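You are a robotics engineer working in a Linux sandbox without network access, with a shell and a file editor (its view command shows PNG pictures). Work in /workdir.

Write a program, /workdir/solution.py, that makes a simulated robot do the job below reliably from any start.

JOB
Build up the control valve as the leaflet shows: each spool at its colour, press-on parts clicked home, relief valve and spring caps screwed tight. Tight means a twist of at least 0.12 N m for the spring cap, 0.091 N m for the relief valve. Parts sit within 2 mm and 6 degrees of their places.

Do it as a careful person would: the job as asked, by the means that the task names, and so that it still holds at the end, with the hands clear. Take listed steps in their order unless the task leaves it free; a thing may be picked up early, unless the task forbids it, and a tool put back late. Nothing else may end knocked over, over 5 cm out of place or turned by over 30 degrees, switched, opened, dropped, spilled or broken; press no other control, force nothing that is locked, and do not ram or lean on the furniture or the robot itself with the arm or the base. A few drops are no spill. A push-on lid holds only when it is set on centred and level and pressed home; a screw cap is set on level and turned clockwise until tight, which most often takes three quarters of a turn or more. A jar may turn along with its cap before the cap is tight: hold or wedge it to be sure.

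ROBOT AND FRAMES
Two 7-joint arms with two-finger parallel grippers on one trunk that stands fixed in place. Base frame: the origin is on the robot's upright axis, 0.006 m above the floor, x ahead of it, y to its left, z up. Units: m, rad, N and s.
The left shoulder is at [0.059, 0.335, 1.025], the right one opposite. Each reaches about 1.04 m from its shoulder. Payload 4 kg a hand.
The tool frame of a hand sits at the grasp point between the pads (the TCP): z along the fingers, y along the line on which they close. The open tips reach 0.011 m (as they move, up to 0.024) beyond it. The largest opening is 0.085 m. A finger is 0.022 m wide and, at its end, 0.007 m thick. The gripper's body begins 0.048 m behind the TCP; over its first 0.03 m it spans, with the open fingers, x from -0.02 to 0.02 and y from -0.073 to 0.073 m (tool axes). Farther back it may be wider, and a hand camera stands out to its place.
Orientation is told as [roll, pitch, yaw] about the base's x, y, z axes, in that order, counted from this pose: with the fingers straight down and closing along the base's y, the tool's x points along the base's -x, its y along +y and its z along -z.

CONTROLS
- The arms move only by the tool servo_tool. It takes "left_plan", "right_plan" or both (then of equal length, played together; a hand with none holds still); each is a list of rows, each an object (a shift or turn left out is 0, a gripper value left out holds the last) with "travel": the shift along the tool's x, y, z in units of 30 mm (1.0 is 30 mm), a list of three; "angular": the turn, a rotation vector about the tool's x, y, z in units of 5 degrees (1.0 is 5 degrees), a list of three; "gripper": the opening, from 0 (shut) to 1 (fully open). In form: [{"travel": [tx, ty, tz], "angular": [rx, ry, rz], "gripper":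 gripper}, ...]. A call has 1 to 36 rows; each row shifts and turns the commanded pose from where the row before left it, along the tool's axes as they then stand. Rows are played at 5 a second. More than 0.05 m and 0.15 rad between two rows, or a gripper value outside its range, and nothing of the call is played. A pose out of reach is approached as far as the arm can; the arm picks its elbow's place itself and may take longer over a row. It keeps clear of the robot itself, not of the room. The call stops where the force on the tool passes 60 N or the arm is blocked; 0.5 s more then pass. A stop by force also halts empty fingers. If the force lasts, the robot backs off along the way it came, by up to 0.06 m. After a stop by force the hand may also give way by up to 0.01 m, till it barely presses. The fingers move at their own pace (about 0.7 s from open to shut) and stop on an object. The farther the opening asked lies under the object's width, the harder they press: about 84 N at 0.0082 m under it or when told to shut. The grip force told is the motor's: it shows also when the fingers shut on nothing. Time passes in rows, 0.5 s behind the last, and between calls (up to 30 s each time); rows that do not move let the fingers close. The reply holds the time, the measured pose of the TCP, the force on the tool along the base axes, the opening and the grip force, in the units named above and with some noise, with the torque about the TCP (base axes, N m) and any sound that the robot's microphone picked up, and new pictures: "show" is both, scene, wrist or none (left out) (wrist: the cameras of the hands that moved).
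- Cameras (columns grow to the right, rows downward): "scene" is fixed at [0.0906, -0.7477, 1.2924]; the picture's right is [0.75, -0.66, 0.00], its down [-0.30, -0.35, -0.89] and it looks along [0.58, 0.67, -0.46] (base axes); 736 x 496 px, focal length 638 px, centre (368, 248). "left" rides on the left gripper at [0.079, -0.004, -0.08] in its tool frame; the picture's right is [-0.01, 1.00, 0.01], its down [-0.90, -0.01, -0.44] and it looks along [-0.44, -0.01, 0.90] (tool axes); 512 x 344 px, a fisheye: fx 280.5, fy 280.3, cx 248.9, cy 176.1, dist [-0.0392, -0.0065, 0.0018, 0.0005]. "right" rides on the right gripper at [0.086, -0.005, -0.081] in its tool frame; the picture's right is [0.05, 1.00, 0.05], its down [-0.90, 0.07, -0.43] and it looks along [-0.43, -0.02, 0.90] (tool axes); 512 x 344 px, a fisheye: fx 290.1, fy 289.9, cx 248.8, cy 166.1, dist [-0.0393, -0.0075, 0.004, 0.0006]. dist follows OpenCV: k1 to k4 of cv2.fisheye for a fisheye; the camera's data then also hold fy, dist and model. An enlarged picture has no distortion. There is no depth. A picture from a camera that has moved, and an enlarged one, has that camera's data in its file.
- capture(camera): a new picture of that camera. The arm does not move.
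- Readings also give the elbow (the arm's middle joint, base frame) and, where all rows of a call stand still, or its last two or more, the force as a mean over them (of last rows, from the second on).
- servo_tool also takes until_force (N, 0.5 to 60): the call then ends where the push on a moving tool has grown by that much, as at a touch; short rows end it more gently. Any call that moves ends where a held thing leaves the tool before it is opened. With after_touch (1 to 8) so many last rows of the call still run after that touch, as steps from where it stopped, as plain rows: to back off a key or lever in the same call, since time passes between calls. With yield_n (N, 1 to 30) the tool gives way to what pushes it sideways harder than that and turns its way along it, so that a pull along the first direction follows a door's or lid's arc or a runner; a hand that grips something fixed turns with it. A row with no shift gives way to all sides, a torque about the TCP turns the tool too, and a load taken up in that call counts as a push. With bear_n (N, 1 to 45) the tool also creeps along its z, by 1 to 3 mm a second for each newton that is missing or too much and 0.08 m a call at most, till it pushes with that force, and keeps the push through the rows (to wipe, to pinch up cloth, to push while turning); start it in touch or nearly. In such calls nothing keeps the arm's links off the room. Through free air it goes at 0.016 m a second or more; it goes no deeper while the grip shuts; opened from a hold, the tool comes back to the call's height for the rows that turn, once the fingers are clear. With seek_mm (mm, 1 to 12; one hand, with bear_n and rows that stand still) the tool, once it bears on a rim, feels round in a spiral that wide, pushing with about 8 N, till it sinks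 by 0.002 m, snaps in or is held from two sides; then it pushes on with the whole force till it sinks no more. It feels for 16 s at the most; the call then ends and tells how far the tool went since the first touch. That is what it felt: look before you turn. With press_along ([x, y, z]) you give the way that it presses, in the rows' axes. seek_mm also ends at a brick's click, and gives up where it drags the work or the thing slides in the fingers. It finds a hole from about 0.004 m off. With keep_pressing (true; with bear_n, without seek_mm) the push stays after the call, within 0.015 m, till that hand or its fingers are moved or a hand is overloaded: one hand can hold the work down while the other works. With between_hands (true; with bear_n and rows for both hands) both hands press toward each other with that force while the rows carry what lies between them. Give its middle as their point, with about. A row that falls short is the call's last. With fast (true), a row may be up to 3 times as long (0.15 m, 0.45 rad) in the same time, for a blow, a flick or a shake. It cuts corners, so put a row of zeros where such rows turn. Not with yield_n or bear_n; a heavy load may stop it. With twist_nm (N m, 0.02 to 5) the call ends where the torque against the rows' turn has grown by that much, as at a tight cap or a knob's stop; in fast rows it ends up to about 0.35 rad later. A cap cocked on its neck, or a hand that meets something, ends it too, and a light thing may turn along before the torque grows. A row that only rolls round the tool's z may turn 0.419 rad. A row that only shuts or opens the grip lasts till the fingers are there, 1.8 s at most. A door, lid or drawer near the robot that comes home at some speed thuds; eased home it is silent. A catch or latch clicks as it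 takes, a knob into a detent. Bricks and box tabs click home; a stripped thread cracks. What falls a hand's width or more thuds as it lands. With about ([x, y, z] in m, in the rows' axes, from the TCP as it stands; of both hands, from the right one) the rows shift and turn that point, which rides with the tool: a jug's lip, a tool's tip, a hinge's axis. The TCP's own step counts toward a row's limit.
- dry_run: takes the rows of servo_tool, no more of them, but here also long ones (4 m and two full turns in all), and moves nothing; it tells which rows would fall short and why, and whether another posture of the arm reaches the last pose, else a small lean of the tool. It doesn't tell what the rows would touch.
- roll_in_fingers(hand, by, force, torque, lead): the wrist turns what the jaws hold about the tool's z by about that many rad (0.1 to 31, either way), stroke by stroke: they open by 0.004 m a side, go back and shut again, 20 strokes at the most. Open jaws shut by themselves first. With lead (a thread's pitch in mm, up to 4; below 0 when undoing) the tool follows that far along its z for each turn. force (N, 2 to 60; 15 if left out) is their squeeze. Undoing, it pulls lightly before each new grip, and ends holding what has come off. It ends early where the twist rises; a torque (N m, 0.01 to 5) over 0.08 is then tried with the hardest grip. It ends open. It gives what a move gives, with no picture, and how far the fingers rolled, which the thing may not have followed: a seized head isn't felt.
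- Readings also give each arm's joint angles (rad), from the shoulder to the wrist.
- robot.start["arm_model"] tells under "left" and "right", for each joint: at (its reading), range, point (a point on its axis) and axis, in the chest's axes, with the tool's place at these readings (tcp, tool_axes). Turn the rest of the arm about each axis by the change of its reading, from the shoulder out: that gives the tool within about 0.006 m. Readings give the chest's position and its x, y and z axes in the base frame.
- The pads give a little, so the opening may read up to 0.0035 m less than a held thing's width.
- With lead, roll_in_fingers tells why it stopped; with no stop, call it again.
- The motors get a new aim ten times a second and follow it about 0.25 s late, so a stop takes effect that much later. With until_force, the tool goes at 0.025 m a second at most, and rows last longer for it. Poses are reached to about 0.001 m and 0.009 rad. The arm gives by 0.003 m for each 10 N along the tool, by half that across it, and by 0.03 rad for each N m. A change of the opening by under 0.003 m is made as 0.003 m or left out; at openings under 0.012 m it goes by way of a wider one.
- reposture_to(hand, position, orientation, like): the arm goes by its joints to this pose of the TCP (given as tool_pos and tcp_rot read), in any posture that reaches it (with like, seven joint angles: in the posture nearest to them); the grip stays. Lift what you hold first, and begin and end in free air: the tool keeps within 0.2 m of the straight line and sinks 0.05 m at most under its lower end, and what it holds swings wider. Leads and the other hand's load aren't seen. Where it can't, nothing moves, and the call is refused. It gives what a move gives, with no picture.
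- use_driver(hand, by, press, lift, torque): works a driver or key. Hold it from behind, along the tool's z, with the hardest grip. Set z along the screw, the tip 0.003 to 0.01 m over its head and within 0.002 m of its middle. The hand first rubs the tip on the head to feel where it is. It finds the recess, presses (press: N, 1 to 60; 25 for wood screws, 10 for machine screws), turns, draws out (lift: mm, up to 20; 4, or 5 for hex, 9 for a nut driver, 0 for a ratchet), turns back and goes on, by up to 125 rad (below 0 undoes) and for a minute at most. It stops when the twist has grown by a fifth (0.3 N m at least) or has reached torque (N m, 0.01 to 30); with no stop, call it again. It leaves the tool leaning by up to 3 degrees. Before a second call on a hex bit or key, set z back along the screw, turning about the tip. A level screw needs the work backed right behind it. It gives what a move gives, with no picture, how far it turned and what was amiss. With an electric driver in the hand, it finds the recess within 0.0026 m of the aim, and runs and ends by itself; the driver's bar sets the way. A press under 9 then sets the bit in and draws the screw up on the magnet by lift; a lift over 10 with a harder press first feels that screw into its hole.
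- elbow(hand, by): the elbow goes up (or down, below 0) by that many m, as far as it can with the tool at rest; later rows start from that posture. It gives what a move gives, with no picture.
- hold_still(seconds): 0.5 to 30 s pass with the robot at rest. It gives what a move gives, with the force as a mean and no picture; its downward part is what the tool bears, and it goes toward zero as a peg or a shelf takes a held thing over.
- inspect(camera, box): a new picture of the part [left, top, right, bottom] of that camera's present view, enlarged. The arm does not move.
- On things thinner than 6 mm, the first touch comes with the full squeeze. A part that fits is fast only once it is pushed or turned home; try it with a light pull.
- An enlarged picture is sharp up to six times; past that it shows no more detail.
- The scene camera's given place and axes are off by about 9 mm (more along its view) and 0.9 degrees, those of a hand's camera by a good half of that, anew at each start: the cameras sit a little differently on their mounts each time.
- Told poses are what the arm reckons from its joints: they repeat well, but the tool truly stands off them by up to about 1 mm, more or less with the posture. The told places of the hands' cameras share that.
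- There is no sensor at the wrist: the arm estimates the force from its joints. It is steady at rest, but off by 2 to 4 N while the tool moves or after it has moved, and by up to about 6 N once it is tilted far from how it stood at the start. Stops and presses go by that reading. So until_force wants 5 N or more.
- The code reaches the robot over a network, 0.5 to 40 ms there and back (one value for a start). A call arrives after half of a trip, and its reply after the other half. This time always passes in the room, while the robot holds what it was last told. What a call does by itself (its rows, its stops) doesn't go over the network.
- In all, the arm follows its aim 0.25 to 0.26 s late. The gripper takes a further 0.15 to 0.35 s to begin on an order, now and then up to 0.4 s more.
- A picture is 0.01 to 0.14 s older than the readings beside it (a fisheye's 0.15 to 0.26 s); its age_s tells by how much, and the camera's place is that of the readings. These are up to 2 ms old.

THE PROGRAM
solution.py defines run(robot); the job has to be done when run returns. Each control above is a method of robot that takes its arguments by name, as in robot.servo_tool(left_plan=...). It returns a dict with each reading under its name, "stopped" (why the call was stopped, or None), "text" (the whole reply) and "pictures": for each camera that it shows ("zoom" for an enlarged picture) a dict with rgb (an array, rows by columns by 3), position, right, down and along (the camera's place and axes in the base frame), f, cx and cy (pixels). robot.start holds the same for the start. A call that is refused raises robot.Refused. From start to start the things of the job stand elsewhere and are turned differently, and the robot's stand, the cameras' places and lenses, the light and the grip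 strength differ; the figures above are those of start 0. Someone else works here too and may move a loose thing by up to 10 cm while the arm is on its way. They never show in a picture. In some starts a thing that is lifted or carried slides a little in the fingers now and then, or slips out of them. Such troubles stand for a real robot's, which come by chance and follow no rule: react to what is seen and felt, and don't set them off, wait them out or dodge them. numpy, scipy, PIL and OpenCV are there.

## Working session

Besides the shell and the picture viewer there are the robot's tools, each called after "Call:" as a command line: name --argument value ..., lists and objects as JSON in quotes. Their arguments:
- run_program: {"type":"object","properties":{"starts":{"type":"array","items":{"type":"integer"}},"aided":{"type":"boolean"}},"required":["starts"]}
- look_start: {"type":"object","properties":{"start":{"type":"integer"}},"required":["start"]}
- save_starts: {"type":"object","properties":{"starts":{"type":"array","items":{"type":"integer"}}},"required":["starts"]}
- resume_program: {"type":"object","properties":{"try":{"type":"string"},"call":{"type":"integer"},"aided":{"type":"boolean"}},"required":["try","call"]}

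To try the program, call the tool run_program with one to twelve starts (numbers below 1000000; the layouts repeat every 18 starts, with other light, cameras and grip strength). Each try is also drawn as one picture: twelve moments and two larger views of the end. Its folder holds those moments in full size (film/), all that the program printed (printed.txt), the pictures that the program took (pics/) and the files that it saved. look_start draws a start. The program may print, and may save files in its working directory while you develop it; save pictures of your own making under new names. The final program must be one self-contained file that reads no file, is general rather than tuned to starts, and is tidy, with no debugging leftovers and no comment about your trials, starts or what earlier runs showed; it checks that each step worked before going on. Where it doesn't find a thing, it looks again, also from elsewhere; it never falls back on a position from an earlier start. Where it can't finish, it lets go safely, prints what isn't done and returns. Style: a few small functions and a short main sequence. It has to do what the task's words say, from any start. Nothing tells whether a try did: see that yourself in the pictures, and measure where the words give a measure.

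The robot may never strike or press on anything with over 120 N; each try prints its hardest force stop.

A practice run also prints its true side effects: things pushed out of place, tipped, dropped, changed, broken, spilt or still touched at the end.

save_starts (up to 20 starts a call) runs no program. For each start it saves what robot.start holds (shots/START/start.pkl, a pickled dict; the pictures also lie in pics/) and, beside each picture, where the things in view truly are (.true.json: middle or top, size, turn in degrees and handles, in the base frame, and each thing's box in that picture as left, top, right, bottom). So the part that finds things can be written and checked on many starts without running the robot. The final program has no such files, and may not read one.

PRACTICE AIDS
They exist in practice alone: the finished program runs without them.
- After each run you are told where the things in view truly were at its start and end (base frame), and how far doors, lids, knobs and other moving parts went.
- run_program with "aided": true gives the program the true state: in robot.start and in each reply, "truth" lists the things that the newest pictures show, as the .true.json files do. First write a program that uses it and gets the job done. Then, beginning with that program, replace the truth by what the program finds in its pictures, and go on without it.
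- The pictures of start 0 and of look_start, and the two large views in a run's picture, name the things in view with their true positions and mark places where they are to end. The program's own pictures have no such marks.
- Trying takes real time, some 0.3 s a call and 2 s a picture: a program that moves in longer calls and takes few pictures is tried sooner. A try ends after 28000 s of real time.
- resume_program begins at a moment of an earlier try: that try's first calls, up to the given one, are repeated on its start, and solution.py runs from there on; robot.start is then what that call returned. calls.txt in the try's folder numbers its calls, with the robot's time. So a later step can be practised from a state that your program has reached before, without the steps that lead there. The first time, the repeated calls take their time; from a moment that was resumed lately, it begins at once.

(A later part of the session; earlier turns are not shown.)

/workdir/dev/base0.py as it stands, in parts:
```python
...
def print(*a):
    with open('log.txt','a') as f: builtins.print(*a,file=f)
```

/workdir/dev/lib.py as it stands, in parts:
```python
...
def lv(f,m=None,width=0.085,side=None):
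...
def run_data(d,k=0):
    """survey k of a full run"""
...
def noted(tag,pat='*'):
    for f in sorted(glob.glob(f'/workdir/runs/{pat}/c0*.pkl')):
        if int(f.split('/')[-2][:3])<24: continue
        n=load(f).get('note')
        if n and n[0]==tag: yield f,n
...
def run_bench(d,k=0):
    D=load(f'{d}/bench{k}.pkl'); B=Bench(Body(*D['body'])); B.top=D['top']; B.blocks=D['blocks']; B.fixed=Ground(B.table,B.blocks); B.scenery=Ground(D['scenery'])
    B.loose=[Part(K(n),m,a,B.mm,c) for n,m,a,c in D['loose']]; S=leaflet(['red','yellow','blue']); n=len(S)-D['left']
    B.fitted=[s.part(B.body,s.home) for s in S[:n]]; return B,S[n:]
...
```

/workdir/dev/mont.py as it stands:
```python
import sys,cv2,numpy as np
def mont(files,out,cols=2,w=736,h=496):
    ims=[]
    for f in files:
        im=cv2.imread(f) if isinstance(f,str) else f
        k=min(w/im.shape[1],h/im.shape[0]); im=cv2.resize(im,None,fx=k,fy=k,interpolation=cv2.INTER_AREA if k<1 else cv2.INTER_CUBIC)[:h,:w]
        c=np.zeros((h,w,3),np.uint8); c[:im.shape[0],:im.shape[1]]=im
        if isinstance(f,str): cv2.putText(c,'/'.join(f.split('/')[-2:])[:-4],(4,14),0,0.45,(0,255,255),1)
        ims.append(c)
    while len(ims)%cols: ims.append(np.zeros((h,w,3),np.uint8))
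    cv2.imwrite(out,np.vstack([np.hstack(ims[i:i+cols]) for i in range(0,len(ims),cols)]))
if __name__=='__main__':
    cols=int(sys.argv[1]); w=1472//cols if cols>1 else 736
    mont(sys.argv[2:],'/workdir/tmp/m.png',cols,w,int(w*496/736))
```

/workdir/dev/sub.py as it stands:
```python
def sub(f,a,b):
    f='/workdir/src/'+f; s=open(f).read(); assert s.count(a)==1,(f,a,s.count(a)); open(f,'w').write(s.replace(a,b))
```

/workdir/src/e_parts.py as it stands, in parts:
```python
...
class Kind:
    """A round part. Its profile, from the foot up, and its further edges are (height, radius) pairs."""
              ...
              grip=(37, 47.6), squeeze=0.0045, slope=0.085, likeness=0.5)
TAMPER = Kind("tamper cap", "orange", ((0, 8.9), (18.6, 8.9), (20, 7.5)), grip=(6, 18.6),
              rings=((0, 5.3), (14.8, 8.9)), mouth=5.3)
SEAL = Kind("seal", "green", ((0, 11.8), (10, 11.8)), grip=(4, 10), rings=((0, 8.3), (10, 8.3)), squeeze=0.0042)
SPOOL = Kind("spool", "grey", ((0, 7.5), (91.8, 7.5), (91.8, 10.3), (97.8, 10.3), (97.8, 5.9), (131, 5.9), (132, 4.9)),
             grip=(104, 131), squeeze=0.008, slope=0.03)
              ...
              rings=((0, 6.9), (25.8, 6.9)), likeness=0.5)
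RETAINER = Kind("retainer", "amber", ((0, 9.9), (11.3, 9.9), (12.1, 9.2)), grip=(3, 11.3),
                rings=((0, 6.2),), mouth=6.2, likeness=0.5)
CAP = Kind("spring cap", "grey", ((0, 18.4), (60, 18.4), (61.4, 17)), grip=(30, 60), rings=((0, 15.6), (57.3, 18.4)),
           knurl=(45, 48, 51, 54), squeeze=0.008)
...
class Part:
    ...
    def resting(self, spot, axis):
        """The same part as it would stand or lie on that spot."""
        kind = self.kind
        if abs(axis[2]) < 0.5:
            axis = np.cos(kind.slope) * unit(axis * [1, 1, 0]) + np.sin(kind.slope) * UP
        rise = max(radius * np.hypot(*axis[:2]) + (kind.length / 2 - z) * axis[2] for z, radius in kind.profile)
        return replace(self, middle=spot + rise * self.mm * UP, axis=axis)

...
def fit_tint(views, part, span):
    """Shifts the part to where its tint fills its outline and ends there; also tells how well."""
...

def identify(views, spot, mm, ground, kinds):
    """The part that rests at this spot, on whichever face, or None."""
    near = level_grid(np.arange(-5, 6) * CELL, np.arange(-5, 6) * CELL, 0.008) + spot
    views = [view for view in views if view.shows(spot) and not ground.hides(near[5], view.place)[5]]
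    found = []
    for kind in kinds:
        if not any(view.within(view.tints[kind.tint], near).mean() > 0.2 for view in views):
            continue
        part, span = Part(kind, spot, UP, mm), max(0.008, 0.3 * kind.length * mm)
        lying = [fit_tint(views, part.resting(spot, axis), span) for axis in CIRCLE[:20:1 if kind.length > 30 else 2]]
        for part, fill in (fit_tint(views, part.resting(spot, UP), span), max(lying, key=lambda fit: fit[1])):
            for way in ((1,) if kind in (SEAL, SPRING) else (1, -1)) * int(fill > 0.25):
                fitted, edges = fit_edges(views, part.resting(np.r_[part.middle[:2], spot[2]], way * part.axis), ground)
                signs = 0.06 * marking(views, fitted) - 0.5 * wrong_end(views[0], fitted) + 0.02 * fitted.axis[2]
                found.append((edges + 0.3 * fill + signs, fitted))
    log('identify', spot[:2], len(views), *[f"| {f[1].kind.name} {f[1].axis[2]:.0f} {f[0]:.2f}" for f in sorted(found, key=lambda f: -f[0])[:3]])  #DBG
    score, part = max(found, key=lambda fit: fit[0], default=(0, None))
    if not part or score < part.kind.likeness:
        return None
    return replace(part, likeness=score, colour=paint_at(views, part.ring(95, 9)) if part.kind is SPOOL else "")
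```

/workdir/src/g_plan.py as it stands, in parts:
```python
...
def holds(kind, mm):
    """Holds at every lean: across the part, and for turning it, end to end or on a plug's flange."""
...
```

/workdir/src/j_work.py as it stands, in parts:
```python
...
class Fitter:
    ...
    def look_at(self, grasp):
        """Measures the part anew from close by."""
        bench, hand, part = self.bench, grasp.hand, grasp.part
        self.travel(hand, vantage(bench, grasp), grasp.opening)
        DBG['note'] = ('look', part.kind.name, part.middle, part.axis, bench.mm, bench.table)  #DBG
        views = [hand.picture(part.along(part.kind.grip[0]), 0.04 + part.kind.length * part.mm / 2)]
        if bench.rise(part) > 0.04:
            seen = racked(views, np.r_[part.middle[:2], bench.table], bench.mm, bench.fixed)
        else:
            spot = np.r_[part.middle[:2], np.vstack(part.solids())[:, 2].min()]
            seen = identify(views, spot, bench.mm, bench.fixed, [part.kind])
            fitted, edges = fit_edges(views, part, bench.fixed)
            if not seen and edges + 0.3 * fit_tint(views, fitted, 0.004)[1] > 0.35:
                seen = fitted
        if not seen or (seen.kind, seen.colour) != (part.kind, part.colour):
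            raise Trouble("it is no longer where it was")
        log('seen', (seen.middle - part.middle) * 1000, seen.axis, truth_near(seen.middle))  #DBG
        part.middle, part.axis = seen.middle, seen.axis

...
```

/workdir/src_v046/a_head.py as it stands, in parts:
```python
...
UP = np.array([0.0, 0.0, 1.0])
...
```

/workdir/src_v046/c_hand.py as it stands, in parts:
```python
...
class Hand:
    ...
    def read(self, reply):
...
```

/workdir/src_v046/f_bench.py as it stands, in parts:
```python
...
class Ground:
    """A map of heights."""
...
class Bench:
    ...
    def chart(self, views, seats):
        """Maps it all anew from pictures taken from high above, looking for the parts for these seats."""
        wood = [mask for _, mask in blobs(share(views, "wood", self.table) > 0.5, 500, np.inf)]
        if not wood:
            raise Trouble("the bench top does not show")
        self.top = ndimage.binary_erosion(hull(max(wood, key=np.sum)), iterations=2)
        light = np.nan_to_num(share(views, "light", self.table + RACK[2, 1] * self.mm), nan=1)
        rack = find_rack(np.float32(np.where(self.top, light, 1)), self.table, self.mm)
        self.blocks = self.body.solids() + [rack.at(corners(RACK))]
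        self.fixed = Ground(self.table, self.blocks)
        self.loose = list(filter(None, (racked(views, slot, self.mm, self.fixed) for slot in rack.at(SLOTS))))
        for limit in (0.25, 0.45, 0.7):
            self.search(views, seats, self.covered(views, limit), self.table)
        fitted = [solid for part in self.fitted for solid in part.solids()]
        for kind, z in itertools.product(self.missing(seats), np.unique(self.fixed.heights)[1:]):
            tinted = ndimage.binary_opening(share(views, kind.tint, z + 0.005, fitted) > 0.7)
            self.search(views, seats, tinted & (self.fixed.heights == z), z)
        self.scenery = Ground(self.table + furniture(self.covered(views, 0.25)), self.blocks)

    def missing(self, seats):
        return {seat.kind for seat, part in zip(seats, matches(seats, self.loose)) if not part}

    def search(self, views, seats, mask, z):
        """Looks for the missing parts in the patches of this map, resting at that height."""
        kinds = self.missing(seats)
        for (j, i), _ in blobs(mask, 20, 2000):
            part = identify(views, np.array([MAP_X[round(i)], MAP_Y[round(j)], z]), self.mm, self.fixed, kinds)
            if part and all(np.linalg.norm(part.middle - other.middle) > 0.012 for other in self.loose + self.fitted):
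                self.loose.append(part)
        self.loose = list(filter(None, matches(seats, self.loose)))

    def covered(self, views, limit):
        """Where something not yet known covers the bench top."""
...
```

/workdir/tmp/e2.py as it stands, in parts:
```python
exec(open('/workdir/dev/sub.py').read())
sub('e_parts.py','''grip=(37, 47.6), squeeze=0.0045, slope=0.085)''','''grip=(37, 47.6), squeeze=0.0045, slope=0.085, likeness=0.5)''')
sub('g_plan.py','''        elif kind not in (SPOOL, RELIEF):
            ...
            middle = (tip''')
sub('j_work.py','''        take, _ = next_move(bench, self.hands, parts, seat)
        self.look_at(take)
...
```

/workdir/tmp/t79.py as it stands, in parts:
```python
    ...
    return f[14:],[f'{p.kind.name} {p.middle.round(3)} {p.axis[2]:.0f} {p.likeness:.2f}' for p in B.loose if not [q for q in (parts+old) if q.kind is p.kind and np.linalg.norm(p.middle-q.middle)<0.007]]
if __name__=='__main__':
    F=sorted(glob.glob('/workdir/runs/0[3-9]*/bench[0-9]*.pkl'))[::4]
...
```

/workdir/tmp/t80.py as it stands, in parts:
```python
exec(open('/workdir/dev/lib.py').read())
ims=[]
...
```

```bash
cd /workdir && cat > tmp/e3.py <<'EOF'
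exec(open('/workdir/dev/sub.py').read())
sub('e_parts.py','''        for part, fill in (fit_tint(views, part.resting(spot, UP), span), max(lying, key=lambda fit: fit[1])):
''','''        best = np.argmax([fill for _, fill in lying])
        crosswise = [lying[best - len(lying) // 2]] * (kind.length < 30)
        for part, fill in (fit_tint(views, part.resting(spot, UP), span), lying[best], *crosswise):
''')
EOF
python3 tmp/e3.py; cat > tmp/t81.py <<'EOF'
exec(open('/workdir/dev/lib.py').read())
import io,contextlib,re,collections,multiprocessing
cv2.setNumThreads(1)
A=[(f,n) for f,n in noted('look') if n[1]=='tamper cap']
V={'old':TAMPER,'r':replace(TAMPER,rings=((0,5.1),(15.5,8.9))),
'g':replace(TAMPER,profile=((0,8.3),(0.5,8.9),(15.2,8.9),(16.2,7.9),(17.6,8.9),(18.4,8.9),(20,7.5)),rings=((0,5.1),))}
def one(a):
    f,n=a; v=lv(f); out={}
    for k,kind in V.items():
        s=io.StringIO()
        with contextlib.redirect_stdout(s): p=identify([v],np.r_[n[2][:2],n[5]],n[4],Ground(0),[replace(kind,likeness=0.3)])
        sc=[float(x) for x in re.findall(r'cap -?\d (\S+)',s.getvalue())]
        if p: out[k]=(p.axis,p.middle,sc)
    return f[14:],out
if __name__=='__main__':
    A=[a for i,a in enumerate(A) if abs(a[1][3][2])<0.5 or '058' in a[0] or i%5==0]
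    with multiprocessing.Pool(2) as P: R=P.map(one,A,2)
    G=collections.defaultdict(list)
    for f,o in R:
        for k,(a,m,sc) in o.items():
            G[round(a[2]),k].append((sc[0],sc[0]-sc[1],np.linalg.norm(m-o['old'][1])*1000))
            if a@o['old'][0]<0.9: print('DIFF',f,k,a,o['old'][0],sc)
    for k,v in sorted(G.items()): print(k,len(v),np.percentile(v,[0,15,50,100],axis=0).round(2).T.tolist())
EOF
timeout 570 python3 tmp/t81.py
```

```text
(-1, 'g') 12 [[0.73, 0.74, 0.74, 0.78], [0.14, 0.16, 0.21, 0.27], [0.0, 0.0, 0.15, 0.37]]
(-1, 'old') 12 [[0.79, 0.79, 0.81, 0.84], [0.18, 0.22, 0.26, 0.31], [0.0, 0.0, 0.0, 0.0]]
(-1, 'r') 12 [[0.76, 0.78, 0.8, 0.82], [0.17, 0.19, 0.25, 0.31], [0.0, 0.0, 0.06, 0.18]]
(0, 'g') 29 [[0.65, 0.67, 0.71, 0.76], [0.07, 0.11, 0.14, 0.17], [0.0, 0.0, 0.12, 0.53]]
(0, 'old') 29 [[0.59, 0.64, 0.69, 0.77], [0.03, 0.05, 0.09, 0.17], [0.0, 0.0, 0.0, 0.0]]
(0, 'r') 29 [[0.6, 0.67, 0.71, 0.8], [0.03, 0.06, 0.12, 0.2], [0.0, 0.0, 0.25, 0.56]]
(1, 'g') 18 [[0.75, 0.77, 0.78, 0.83], [0.26, 0.28, 0.29, 0.31], [0.0, 0.0, 0.06, 0.18]]
(1, 'old') 18 [[0.76, 0.77, 0.78, 0.84], [0.24, 0.27, 0.28, 0.35], [0.0, 0.0, 0.0, 0.0]]
(1, 'r') 18 [[0.76, 0.78, 0.79, 0.84], [0.24, 0.27, 0.28, 0.34], [0.0, 0.0, 0.12, 0.18]]
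```

```bash
cd /workdir && cat > tmp/e4.py <<'EOF'
exec(open('/workdir/dev/sub.py').read())
sub('e_parts.py','''TAMPER = Kind("tamper cap", "orange", ((0, 8.9), (18.6, 8.9), (20, 7.5)), grip=(6, 18.6),
              rings=((0, 5.3), (14.8, 8.9)), mouth=5.3)
''','''TAMPER = Kind("tamper cap", "orange",
              ((0, 8.3), (0.5, 8.9), (15.2, 8.9), (16.2, 7.9), (17.6, 8.9), (18.4, 8.9), (20, 7.5)),
              grip=(6, 18.6), rings=((0, 5.1),), mouth=5.3)
''')
EOF
python3 tmp/e4.py; python3 - <<'EOF'
exec(open('/workdir/dev/lib.py').read())
old=replace(TAMPER,profile=((0, 8.9), (18.6, 8.9), (20, 7.5)))
a,b=holds(TAMPER,0.001),holds(old,0.001)
print(len(a),len(b),max(np.abs(x.middle-y.middle).max()+abs(x.width-y.width) for x,y in zip(a,b)))
EOF
nproc; (timeout 3000 python3 dev/recheck.py '0[3-9]*' > tmp/recheck.txt 2>&1; echo done >> tmp/recheck.txt); cut -c1-200 tmp/recheck.txt
```

```text
666 666 0.0
2
Still running in the background as job /tmp/bash_jobs.1000/46878514d7c6 (pid 16664).
```

```bash
cd /workdir && cut -c1-200 tmp/recheck.txt
```

```text
348 surveys
032_start87/bench3.pkl was missing 1 ['MISSING spring cap']
032_start87/bench4.pkl was missing 1 ['MISSING spring cap']
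033_start81/bench1.pkl was missing 1 ['MISSING tamper cap']
033_start81/bench2.pkl was missing 1 ['MISSING tamper cap']
033_start81/bench3.pkl was missing 1 ['NEW tamper cap [ 0.553 -0.083  0.858] 0.72']
033_start81/bench4.pkl was missing 1 ['NEW tamper cap [ 0.552 -0.083  0.858] 0.56']
033_start81/bench5.pkl was missing 1 ['MISSING tamper cap']
036_start54/bench3.pkl was missing 1 []
036_start55/bench10.pkl was missing 1 ['MISSING spring cap']
036_start55/bench11.pkl was missing 1 ['MISSING spring cap']
036_start55/bench4.pkl was missing 0 ['NEW retainer [ 0.677 -0.106  0.764] 0.55']
036_start55/bench6.pkl was missing 0 ['NEW retainer [ 0.68  -0.013  0.764] 0.50']
036_start55/bench7.pkl was missing 1 ['MISSING spring cap']
036_start55/bench8.pkl was missing 1 ['MISSING spring cap']
036_start55/bench9.pkl was missing 1 ['MISSING spring cap']
036_start56/bench4.pkl was missing 1 []
036_start60/bench3.pkl was missing 1 []
038_start101/bench2.pkl was missing 0 ['POSE tamper cap [ 0.488 -0.301  0.744]']
038_start101/bench4.pkl was missing 0 ['POSE tamper cap [ 0.485 -0.298  0.744]']
038_start103/bench4.pkl was missing 1 ['MISSING spring']
038_start104/bench3.pkl was missing 1 ['MISSING spring']
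039_start60/bench2.pkl was missing 1 ['MISSING spring']
041_start108/bench1.pkl was missing 0 ['MISSING seal']
041_start75/bench1.pkl was missing 0 ['MISSING seal', 'NEW seal [ 0.647 -0.186  0.87 ] 0.58']
044_start112/bench1.pkl was missing 0 ['POSE retainer [ 0.581 -0.254  0.739]']
044_start112/bench2.pkl was missing 0 ['POSE retainer [ 0.581 -0.253  0.739]']
044_start118/bench1.pkl was missing 0 ['POSE retainer [ 0.491 -0.209  0.751]']
044_start118/bench2.pkl was missing 0 ['POSE retainer [ 0.492 -0.209  0.751]']
045_start132/bench0.pkl was missing 1 []
047_start142/bench0.pkl was missing 1 []
048_start142/bench0.pkl was missing 1 []
058_start1064/bench1.pkl was missing 0 ['POSE retainer [ 0.66  -0.419  0.739]', 'POSE retainer [0.45  0.301 0.739]']
058_start1064/bench2.pkl was missing 0 ['POSE retainer [ 0.66  -0.419  0.739]', 'POSE retainer [0.448 0.297 0.739]']
058_start1074/bench1.pkl was missing 0 ['POSE retainer [ 0.675 -0.34   0.74 ]']
058_start1074/bench2.pkl was missing 0 ['POSE retainer [ 0.675 -0.34   0.74 ]']
058_start1097/bench1.pkl was missing 0 ['POSE tamper cap [0.634 0.314 0.748]']
058_start1097/bench2.pkl was missing 0 ['POSE tamper cap [0.634 0.314 0.748]', 'POSE retainer [0.387 0.118 0.744]']
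058_start1107/bench1.pkl was missing 0 ['POSE retainer [ 0.698 -0.419  0.755]']
058_start1107/bench2.pkl was missing 0 ['POSE retainer [ 0.698 -0.419  0.755]', 'POSE retainer [ 0.642 -0.514  0.755]']
058_start142/bench1.pkl was missing 1 ['MISSING port plug', 'POSE retainer [0.66  0.42  0.748]']
058_start142/bench2.pkl was missing 0 ['POSE retainer [0.66  0.42  0.748]']
062_start1064/bench0.pkl was missing 0 ['POSE retainer [ 0.66  -0.42   0.739]']
062_start1064/bench1.pkl was missing 0 ['POSE tamper cap [0.681 0.421 0.743]', 'POSE retainer [ 0.66  -0.42   0.739]', 'POSE retainer [0.449 0.301 0.739]']
062_start1064/bench2.pkl was missing 0 ['POSE retainer [ 0.66  -0.419  0.739]']
062_start1064/bench3.pkl was missing 0 ['POSE retainer [ 0.66  -0.419  0.739]', 'POSE retainer [0.449 0.301 0.739]']
062_start1064/bench4.pkl was missing 0 ['POSE retainer [ 0.66  -0.419  0.739]']
('port plug', False) 52 [0.62 0.63 0.64 0.65]
('port plug', True) 268 [0.67 0.68 0.69 0.7 ]
('relief valve', False) 18 [0.51 0.55 0.57 0.58]
('relief valve', True) 171 [0.66 0.67 0.68 0.69]
('retainer', False) 29 [0.5  0.55 0.56 0.57]
('retainer', True) 952 [0.59 0.6  0.6  0.61]
('seal', False) 14 [0.61 0.69 0.72 0.73]
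('seal', True) 740 [0.56 0.58 0.6  0.65]
('spool', False) 14 [0.56 0.57 0.58 0.59]
('spool', True) 865 [0.63 0.63 0.64 0.64]
('spring', False) 29 [0.55 0.56 0.56 0.59]
('spring', True) 895 [0.53 0.55 0.57 0.59]
('spring cap', False) 987 [0.64 0.64 0.65 0.65]
('spring cap', True) 22 [0.72 0.76 0.77 0.78]
('tamper cap', False) 29 [0.56 0.63 0.64 0.65]
('tamper cap', True) 191 [0.66 0.68 0.68 0.68]
done
```

```bash
cd /workdir && cat > tmp/t82.py <<'EOF'
exec(open('/workdir/dev/lib.py').read())
import io,contextlib
for d,k in (('036_start55',4),('036_start55',6),('041_start108',1),('041_start75',1)):
    d='/workdir/runs/'+d
    views,body,parts,D=run_data(d,k); B,S=run_bench(d,k); old=B.loose; S=S[D.get('seated',0):]
    cols=[p.colour for p in old if p.kind is SPOOL]; cols+=[c for c in ('red','yellow','blue') if c not in cols]
    for s,c in zip([s for s in S if s.kind is SPOOL],cols): s.colour=c
    s=io.StringIO()
    with contextlib.redirect_stdout(s): B.chart(views,S)
    kind=RETAINER if '036' in d else SEAL
    print(d,k,'truth',[(p.middle,p.axis[2]) for p in parts if p.kind is kind],'\n old',[(p.middle,p.axis[2]) for p in old if p.kind is kind],'\n new',[(p.middle,p.axis[2],p.likeness) for p in B.loose if p.kind is kind])
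    print(*[l for l in s.getvalue().split('\n') if '| '+kind.name in l.split('|',2)[0]+'|'+(l.split('|')+[''])[1]],sep='\n')
EOF
python3 tmp/t82.py | cut -c1-330
```

```text
/workdir/runs/036_start55 4 truth [(array([ 0.651, -0.143,  0.893]), np.float64(1.0)), (array([ 0.651, -0.085,  0.893]), np.float64(1.0)), (array([ 0.622, -0.056,  0.851]), np.float64(1.0))] 
 old [(array([ 0.677 , -0.115 ,  0.7645]), np.float64(0.0))] 
 new [(array([ 0.677 , -0.1061,  0.7645]), np.float64(0.0), np.float64(0.5500154781839832))]
identify [ 0.6   -0.168] 2 | retainer 1 0.40 | retainer 0 0.40 | retainer 0 0.39
identify [0.626 0.068] 3 | retainer 0 0.36 | retainer 0 0.35 | retainer 1 0.35
identify [ 0.634 -0.188] 4 | retainer 0 0.39 | retainer 0 0.36 | retainer 1 0.31
identify [ 0.676 -0.168] 4 | retainer 0 0.50 | retainer 1 0.47 | retainer 0 0.45
identify [ 0.68 -0.11] 3 | retainer 0 0.55 | retainer 0 0.54 | retainer 0 0.44
/workdir/runs/036_start55 6 truth [(array([ 0.651, -0.143,  0.893]), np.float64(1.0)), (array([ 0.651, -0.085,  0.893]), np.float64(1.0)), (array([ 0.622, -0.056,  0.851]), np.float64(1.0))] 
 old [(array([ 0.6224, -0.0565,  0.8508]), np.float64(1.0))] 
 new [(array([ 0.6795, -0.0127,  0.7645]), np.float64(0.0), np.float64(0.503581734530959))]
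identify [ 0.998 -0.49 ] 1 | retainer 1 0.39 | retainer -1 0.36
identify [ 0.998 -0.49 ] 1 | retainer 1 0.39 | retainer -1 0.36
identify [ 0.998 -0.49 ] 1 | retainer 1 0.39 | retainer -1 0.36
identify [ 0.602 -0.174] 3 | retainer 0 0.37 | retainer -1 0.37 | retainer 1 0.36
identify [ 0.6   -0.114] 3 | retainer 0 0.48 | retainer 0 0.45 | retainer 1 0.43
identify [0.602 0.056] 3 | retainer 1 0.42 | retainer 0 0.42 | retainer 0 0.39
identify [ 0.65 -0.19] 2 | retainer 1 0.35 | retainer 0 0.32 | retainer 0 0.32
identify [0.674 0.056] 2 | retainer 1 0.47 | retainer 0 0.45 | retainer 0 0.43
identify [ 0.68  -0.084] 3 | retainer 0 0.50 | retainer 0 0.48 | retainer 0 0.44
identify [ 0.68  -0.012] 2 | retainer 0 0.50 | retainer 0 0.49 | retainer 1 0.43
/workdir/runs/041_start108 1 truth [(array([ 0.667, -0.132,  0.836]), np.float64(1.0)), (array([0.58 , 0.002, 0.739]), np.float64(1.0)), (array([0.592, 0.167, 0.739]), np.float64(1.0))] 
 old [(array([0.593 , 0.167 , 0.7385]), np.float64(1.0)), (array([0.5805, 0.0028, 0.7385]), np.float64(1.0))] 
 new [(array([0.593 , 0.167 , 0.7385]), np.float64(1.0), np.float64(0.7970119813153154)), (array([0.5805, 0.0028, 0.7385]), np.float64(1.0), np.float64(0.7721281122871146))]
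identify [0.58  0.002] 2 | seal 1 0.77 | seal 0 0.46 | seal 0 0.46
identify [0.594 0.166] 5 | seal 1 0.80 | seal 0 0.47 | seal 0 0.42
identify [ 0.63  -0.136] 4 | seal 1 0.44 | seal 0 0.35 | seal 0 0.29
/workdir/runs/041_start75 1 truth [(array([ 0.725, -0.038,  0.755]), np.float64(1.0)), (array([ 0.652, -0.127,  0.861]), np.float64(1.0)), (array([ 0.648, -0.186,  0.861]), np.float64(1.0))] 
 old [(array([ 0.7246, -0.0382,  0.7547]), np.float64(1.0))] 
 new [(array([ 0.7246, -0.0382,  0.7547]), np.float64(1.0), np.float64(0.7910786294560304)), (array([ 0.6469, -0.1856,  0.8697]), np.float64(1.0), np.float64(0.5799364180161051))]
identify [ 0.724 -0.038] 2 | seal 1 0.79 | seal 0 0.48 | spring 0 0.44
identify [ 0.652 -0.182] 4 | seal 1 0.58 | seal 0 0.43 | seal 0 0.39
```

```bash
cd /workdir && cat > tmp/e5.py <<'EOF'
exec(open('/workdir/dev/sub.py').read())
sub('e_parts.py','''grip=(3, 11.3),
                rings=((0, 6.2),), mouth=6.2, likeness=0.5)
''','''grip=(3, 11.3), rings=((0, 6.2),), mouth=6.2)
''')
sub('e_parts.py','''def identify(views, spot, mm, ground, kinds):
    """The part that rests at this spot, on whichever face, or None."""''','''def identify(views, spot, mm, ground, kinds, expected=False):
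    """The part that rests at this spot, on whichever face, or None."""''')
sub('e_parts.py','''score < part.kind.likeness:''','''score < part.kind.likeness - 0.05 * expected:''')
sub('j_work.py','''bench.fixed, [part.kind])''','''bench.fixed, [part.kind], expected=True)''')
sub('f_bench.py','''            self.search(views, seats, self.covered(views, limit), self.table)
''','''            self.search(views, seats, self.missing(seats), self.covered(views, limit), self.table)
''')
sub('f_bench.py','''            self.search(views, seats, tinted & (self.fixed.heights == z), z)
''','''            self.search(views, seats, [kind], tinted & (self.fixed.heights == z), z)
''')
sub('f_bench.py','''    def search(self, views, seats, mask, z):
        """Looks for the missing parts in the patches of this map, resting at that height."""
        kinds = self.missing(seats)
''','''    def search(self, views, seats, kinds, mask, z):
        """Looks for parts of these kinds in the patches of this map, resting at that height; keeps the likeliest."""
''')
EOF
python3 tmp/e5.py; python3 tmp/t82.py | grep -v identify | cut -c1-330; python3 dev/final.py; cp solution.py tmp/final_v063.py; rm -rf src_v063; cp -r src src_v063
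```

```text
/workdir/runs/036_start55 4 truth [(array([ 0.651, -0.143,  0.893]), np.float64(1.0)), (array([ 0.651, -0.085,  0.893]), np.float64(1.0)), (array([ 0.622, -0.056,  0.851]), np.float64(1.0))] 
 old [(array([ 0.677 , -0.115 ,  0.7645]), np.float64(0.0))] 
 new [(array([ 0.6225, -0.0567,  0.8508]), np.float64(1.0), np.float64(0.7696524015439966))]
/workdir/runs/036_start55 6 truth [(array([ 0.651, -0.143,  0.893]), np.float64(1.0)), (array([ 0.651, -0.085,  0.893]), np.float64(1.0)), (array([ 0.622, -0.056,  0.851]), np.float64(1.0))] 
 old [(array([ 0.6224, -0.0565,  0.8508]), np.float64(1.0))] 
 new [(array([ 0.6224, -0.0565,  0.8508]), np.float64(1.0), np.float64(0.8689873762052474))]
/workdir/runs/041_start108 1 truth [(array([ 0.667, -0.132,  0.836]), np.float64(1.0)), (array([0.58 , 0.002, 0.739]), np.float64(1.0)), (array([0.592, 0.167, 0.739]), np.float64(1.0))] 
 old [(array([0.593 , 0.167 , 0.7385]), np.float64(1.0)), (array([0.5805, 0.0028, 0.7385]), np.float64(1.0))] 
 new [(array([0.593 , 0.167 , 0.7385]), np.float64(1.0), np.float64(0.7970119813153154)), (array([0.5805, 0.0028, 0.7385]), np.float64(1.0), np.float64(0.7721281122871146))]
/workdir/runs/041_start75 1 truth [(array([ 0.725, -0.038,  0.755]), np.float64(1.0)), (array([ 0.652, -0.127,  0.861]), np.float64(1.0)), (array([ 0.648, -0.186,  0.861]), np.float64(1.0))] 
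 old [(array([ 0.7246, -0.0382,  0.7547]), np.float64(1.0))] 
 new [(array([ 0.7246, -0.0382,  0.7547]), np.float64(1.0), np.float64(0.7910786294560304)), (array([ 0.6469, -0.1856,  0.8697]), np.float64(1.0), np.float64(0.5799364180161051))]
1537 lines; long: []
```

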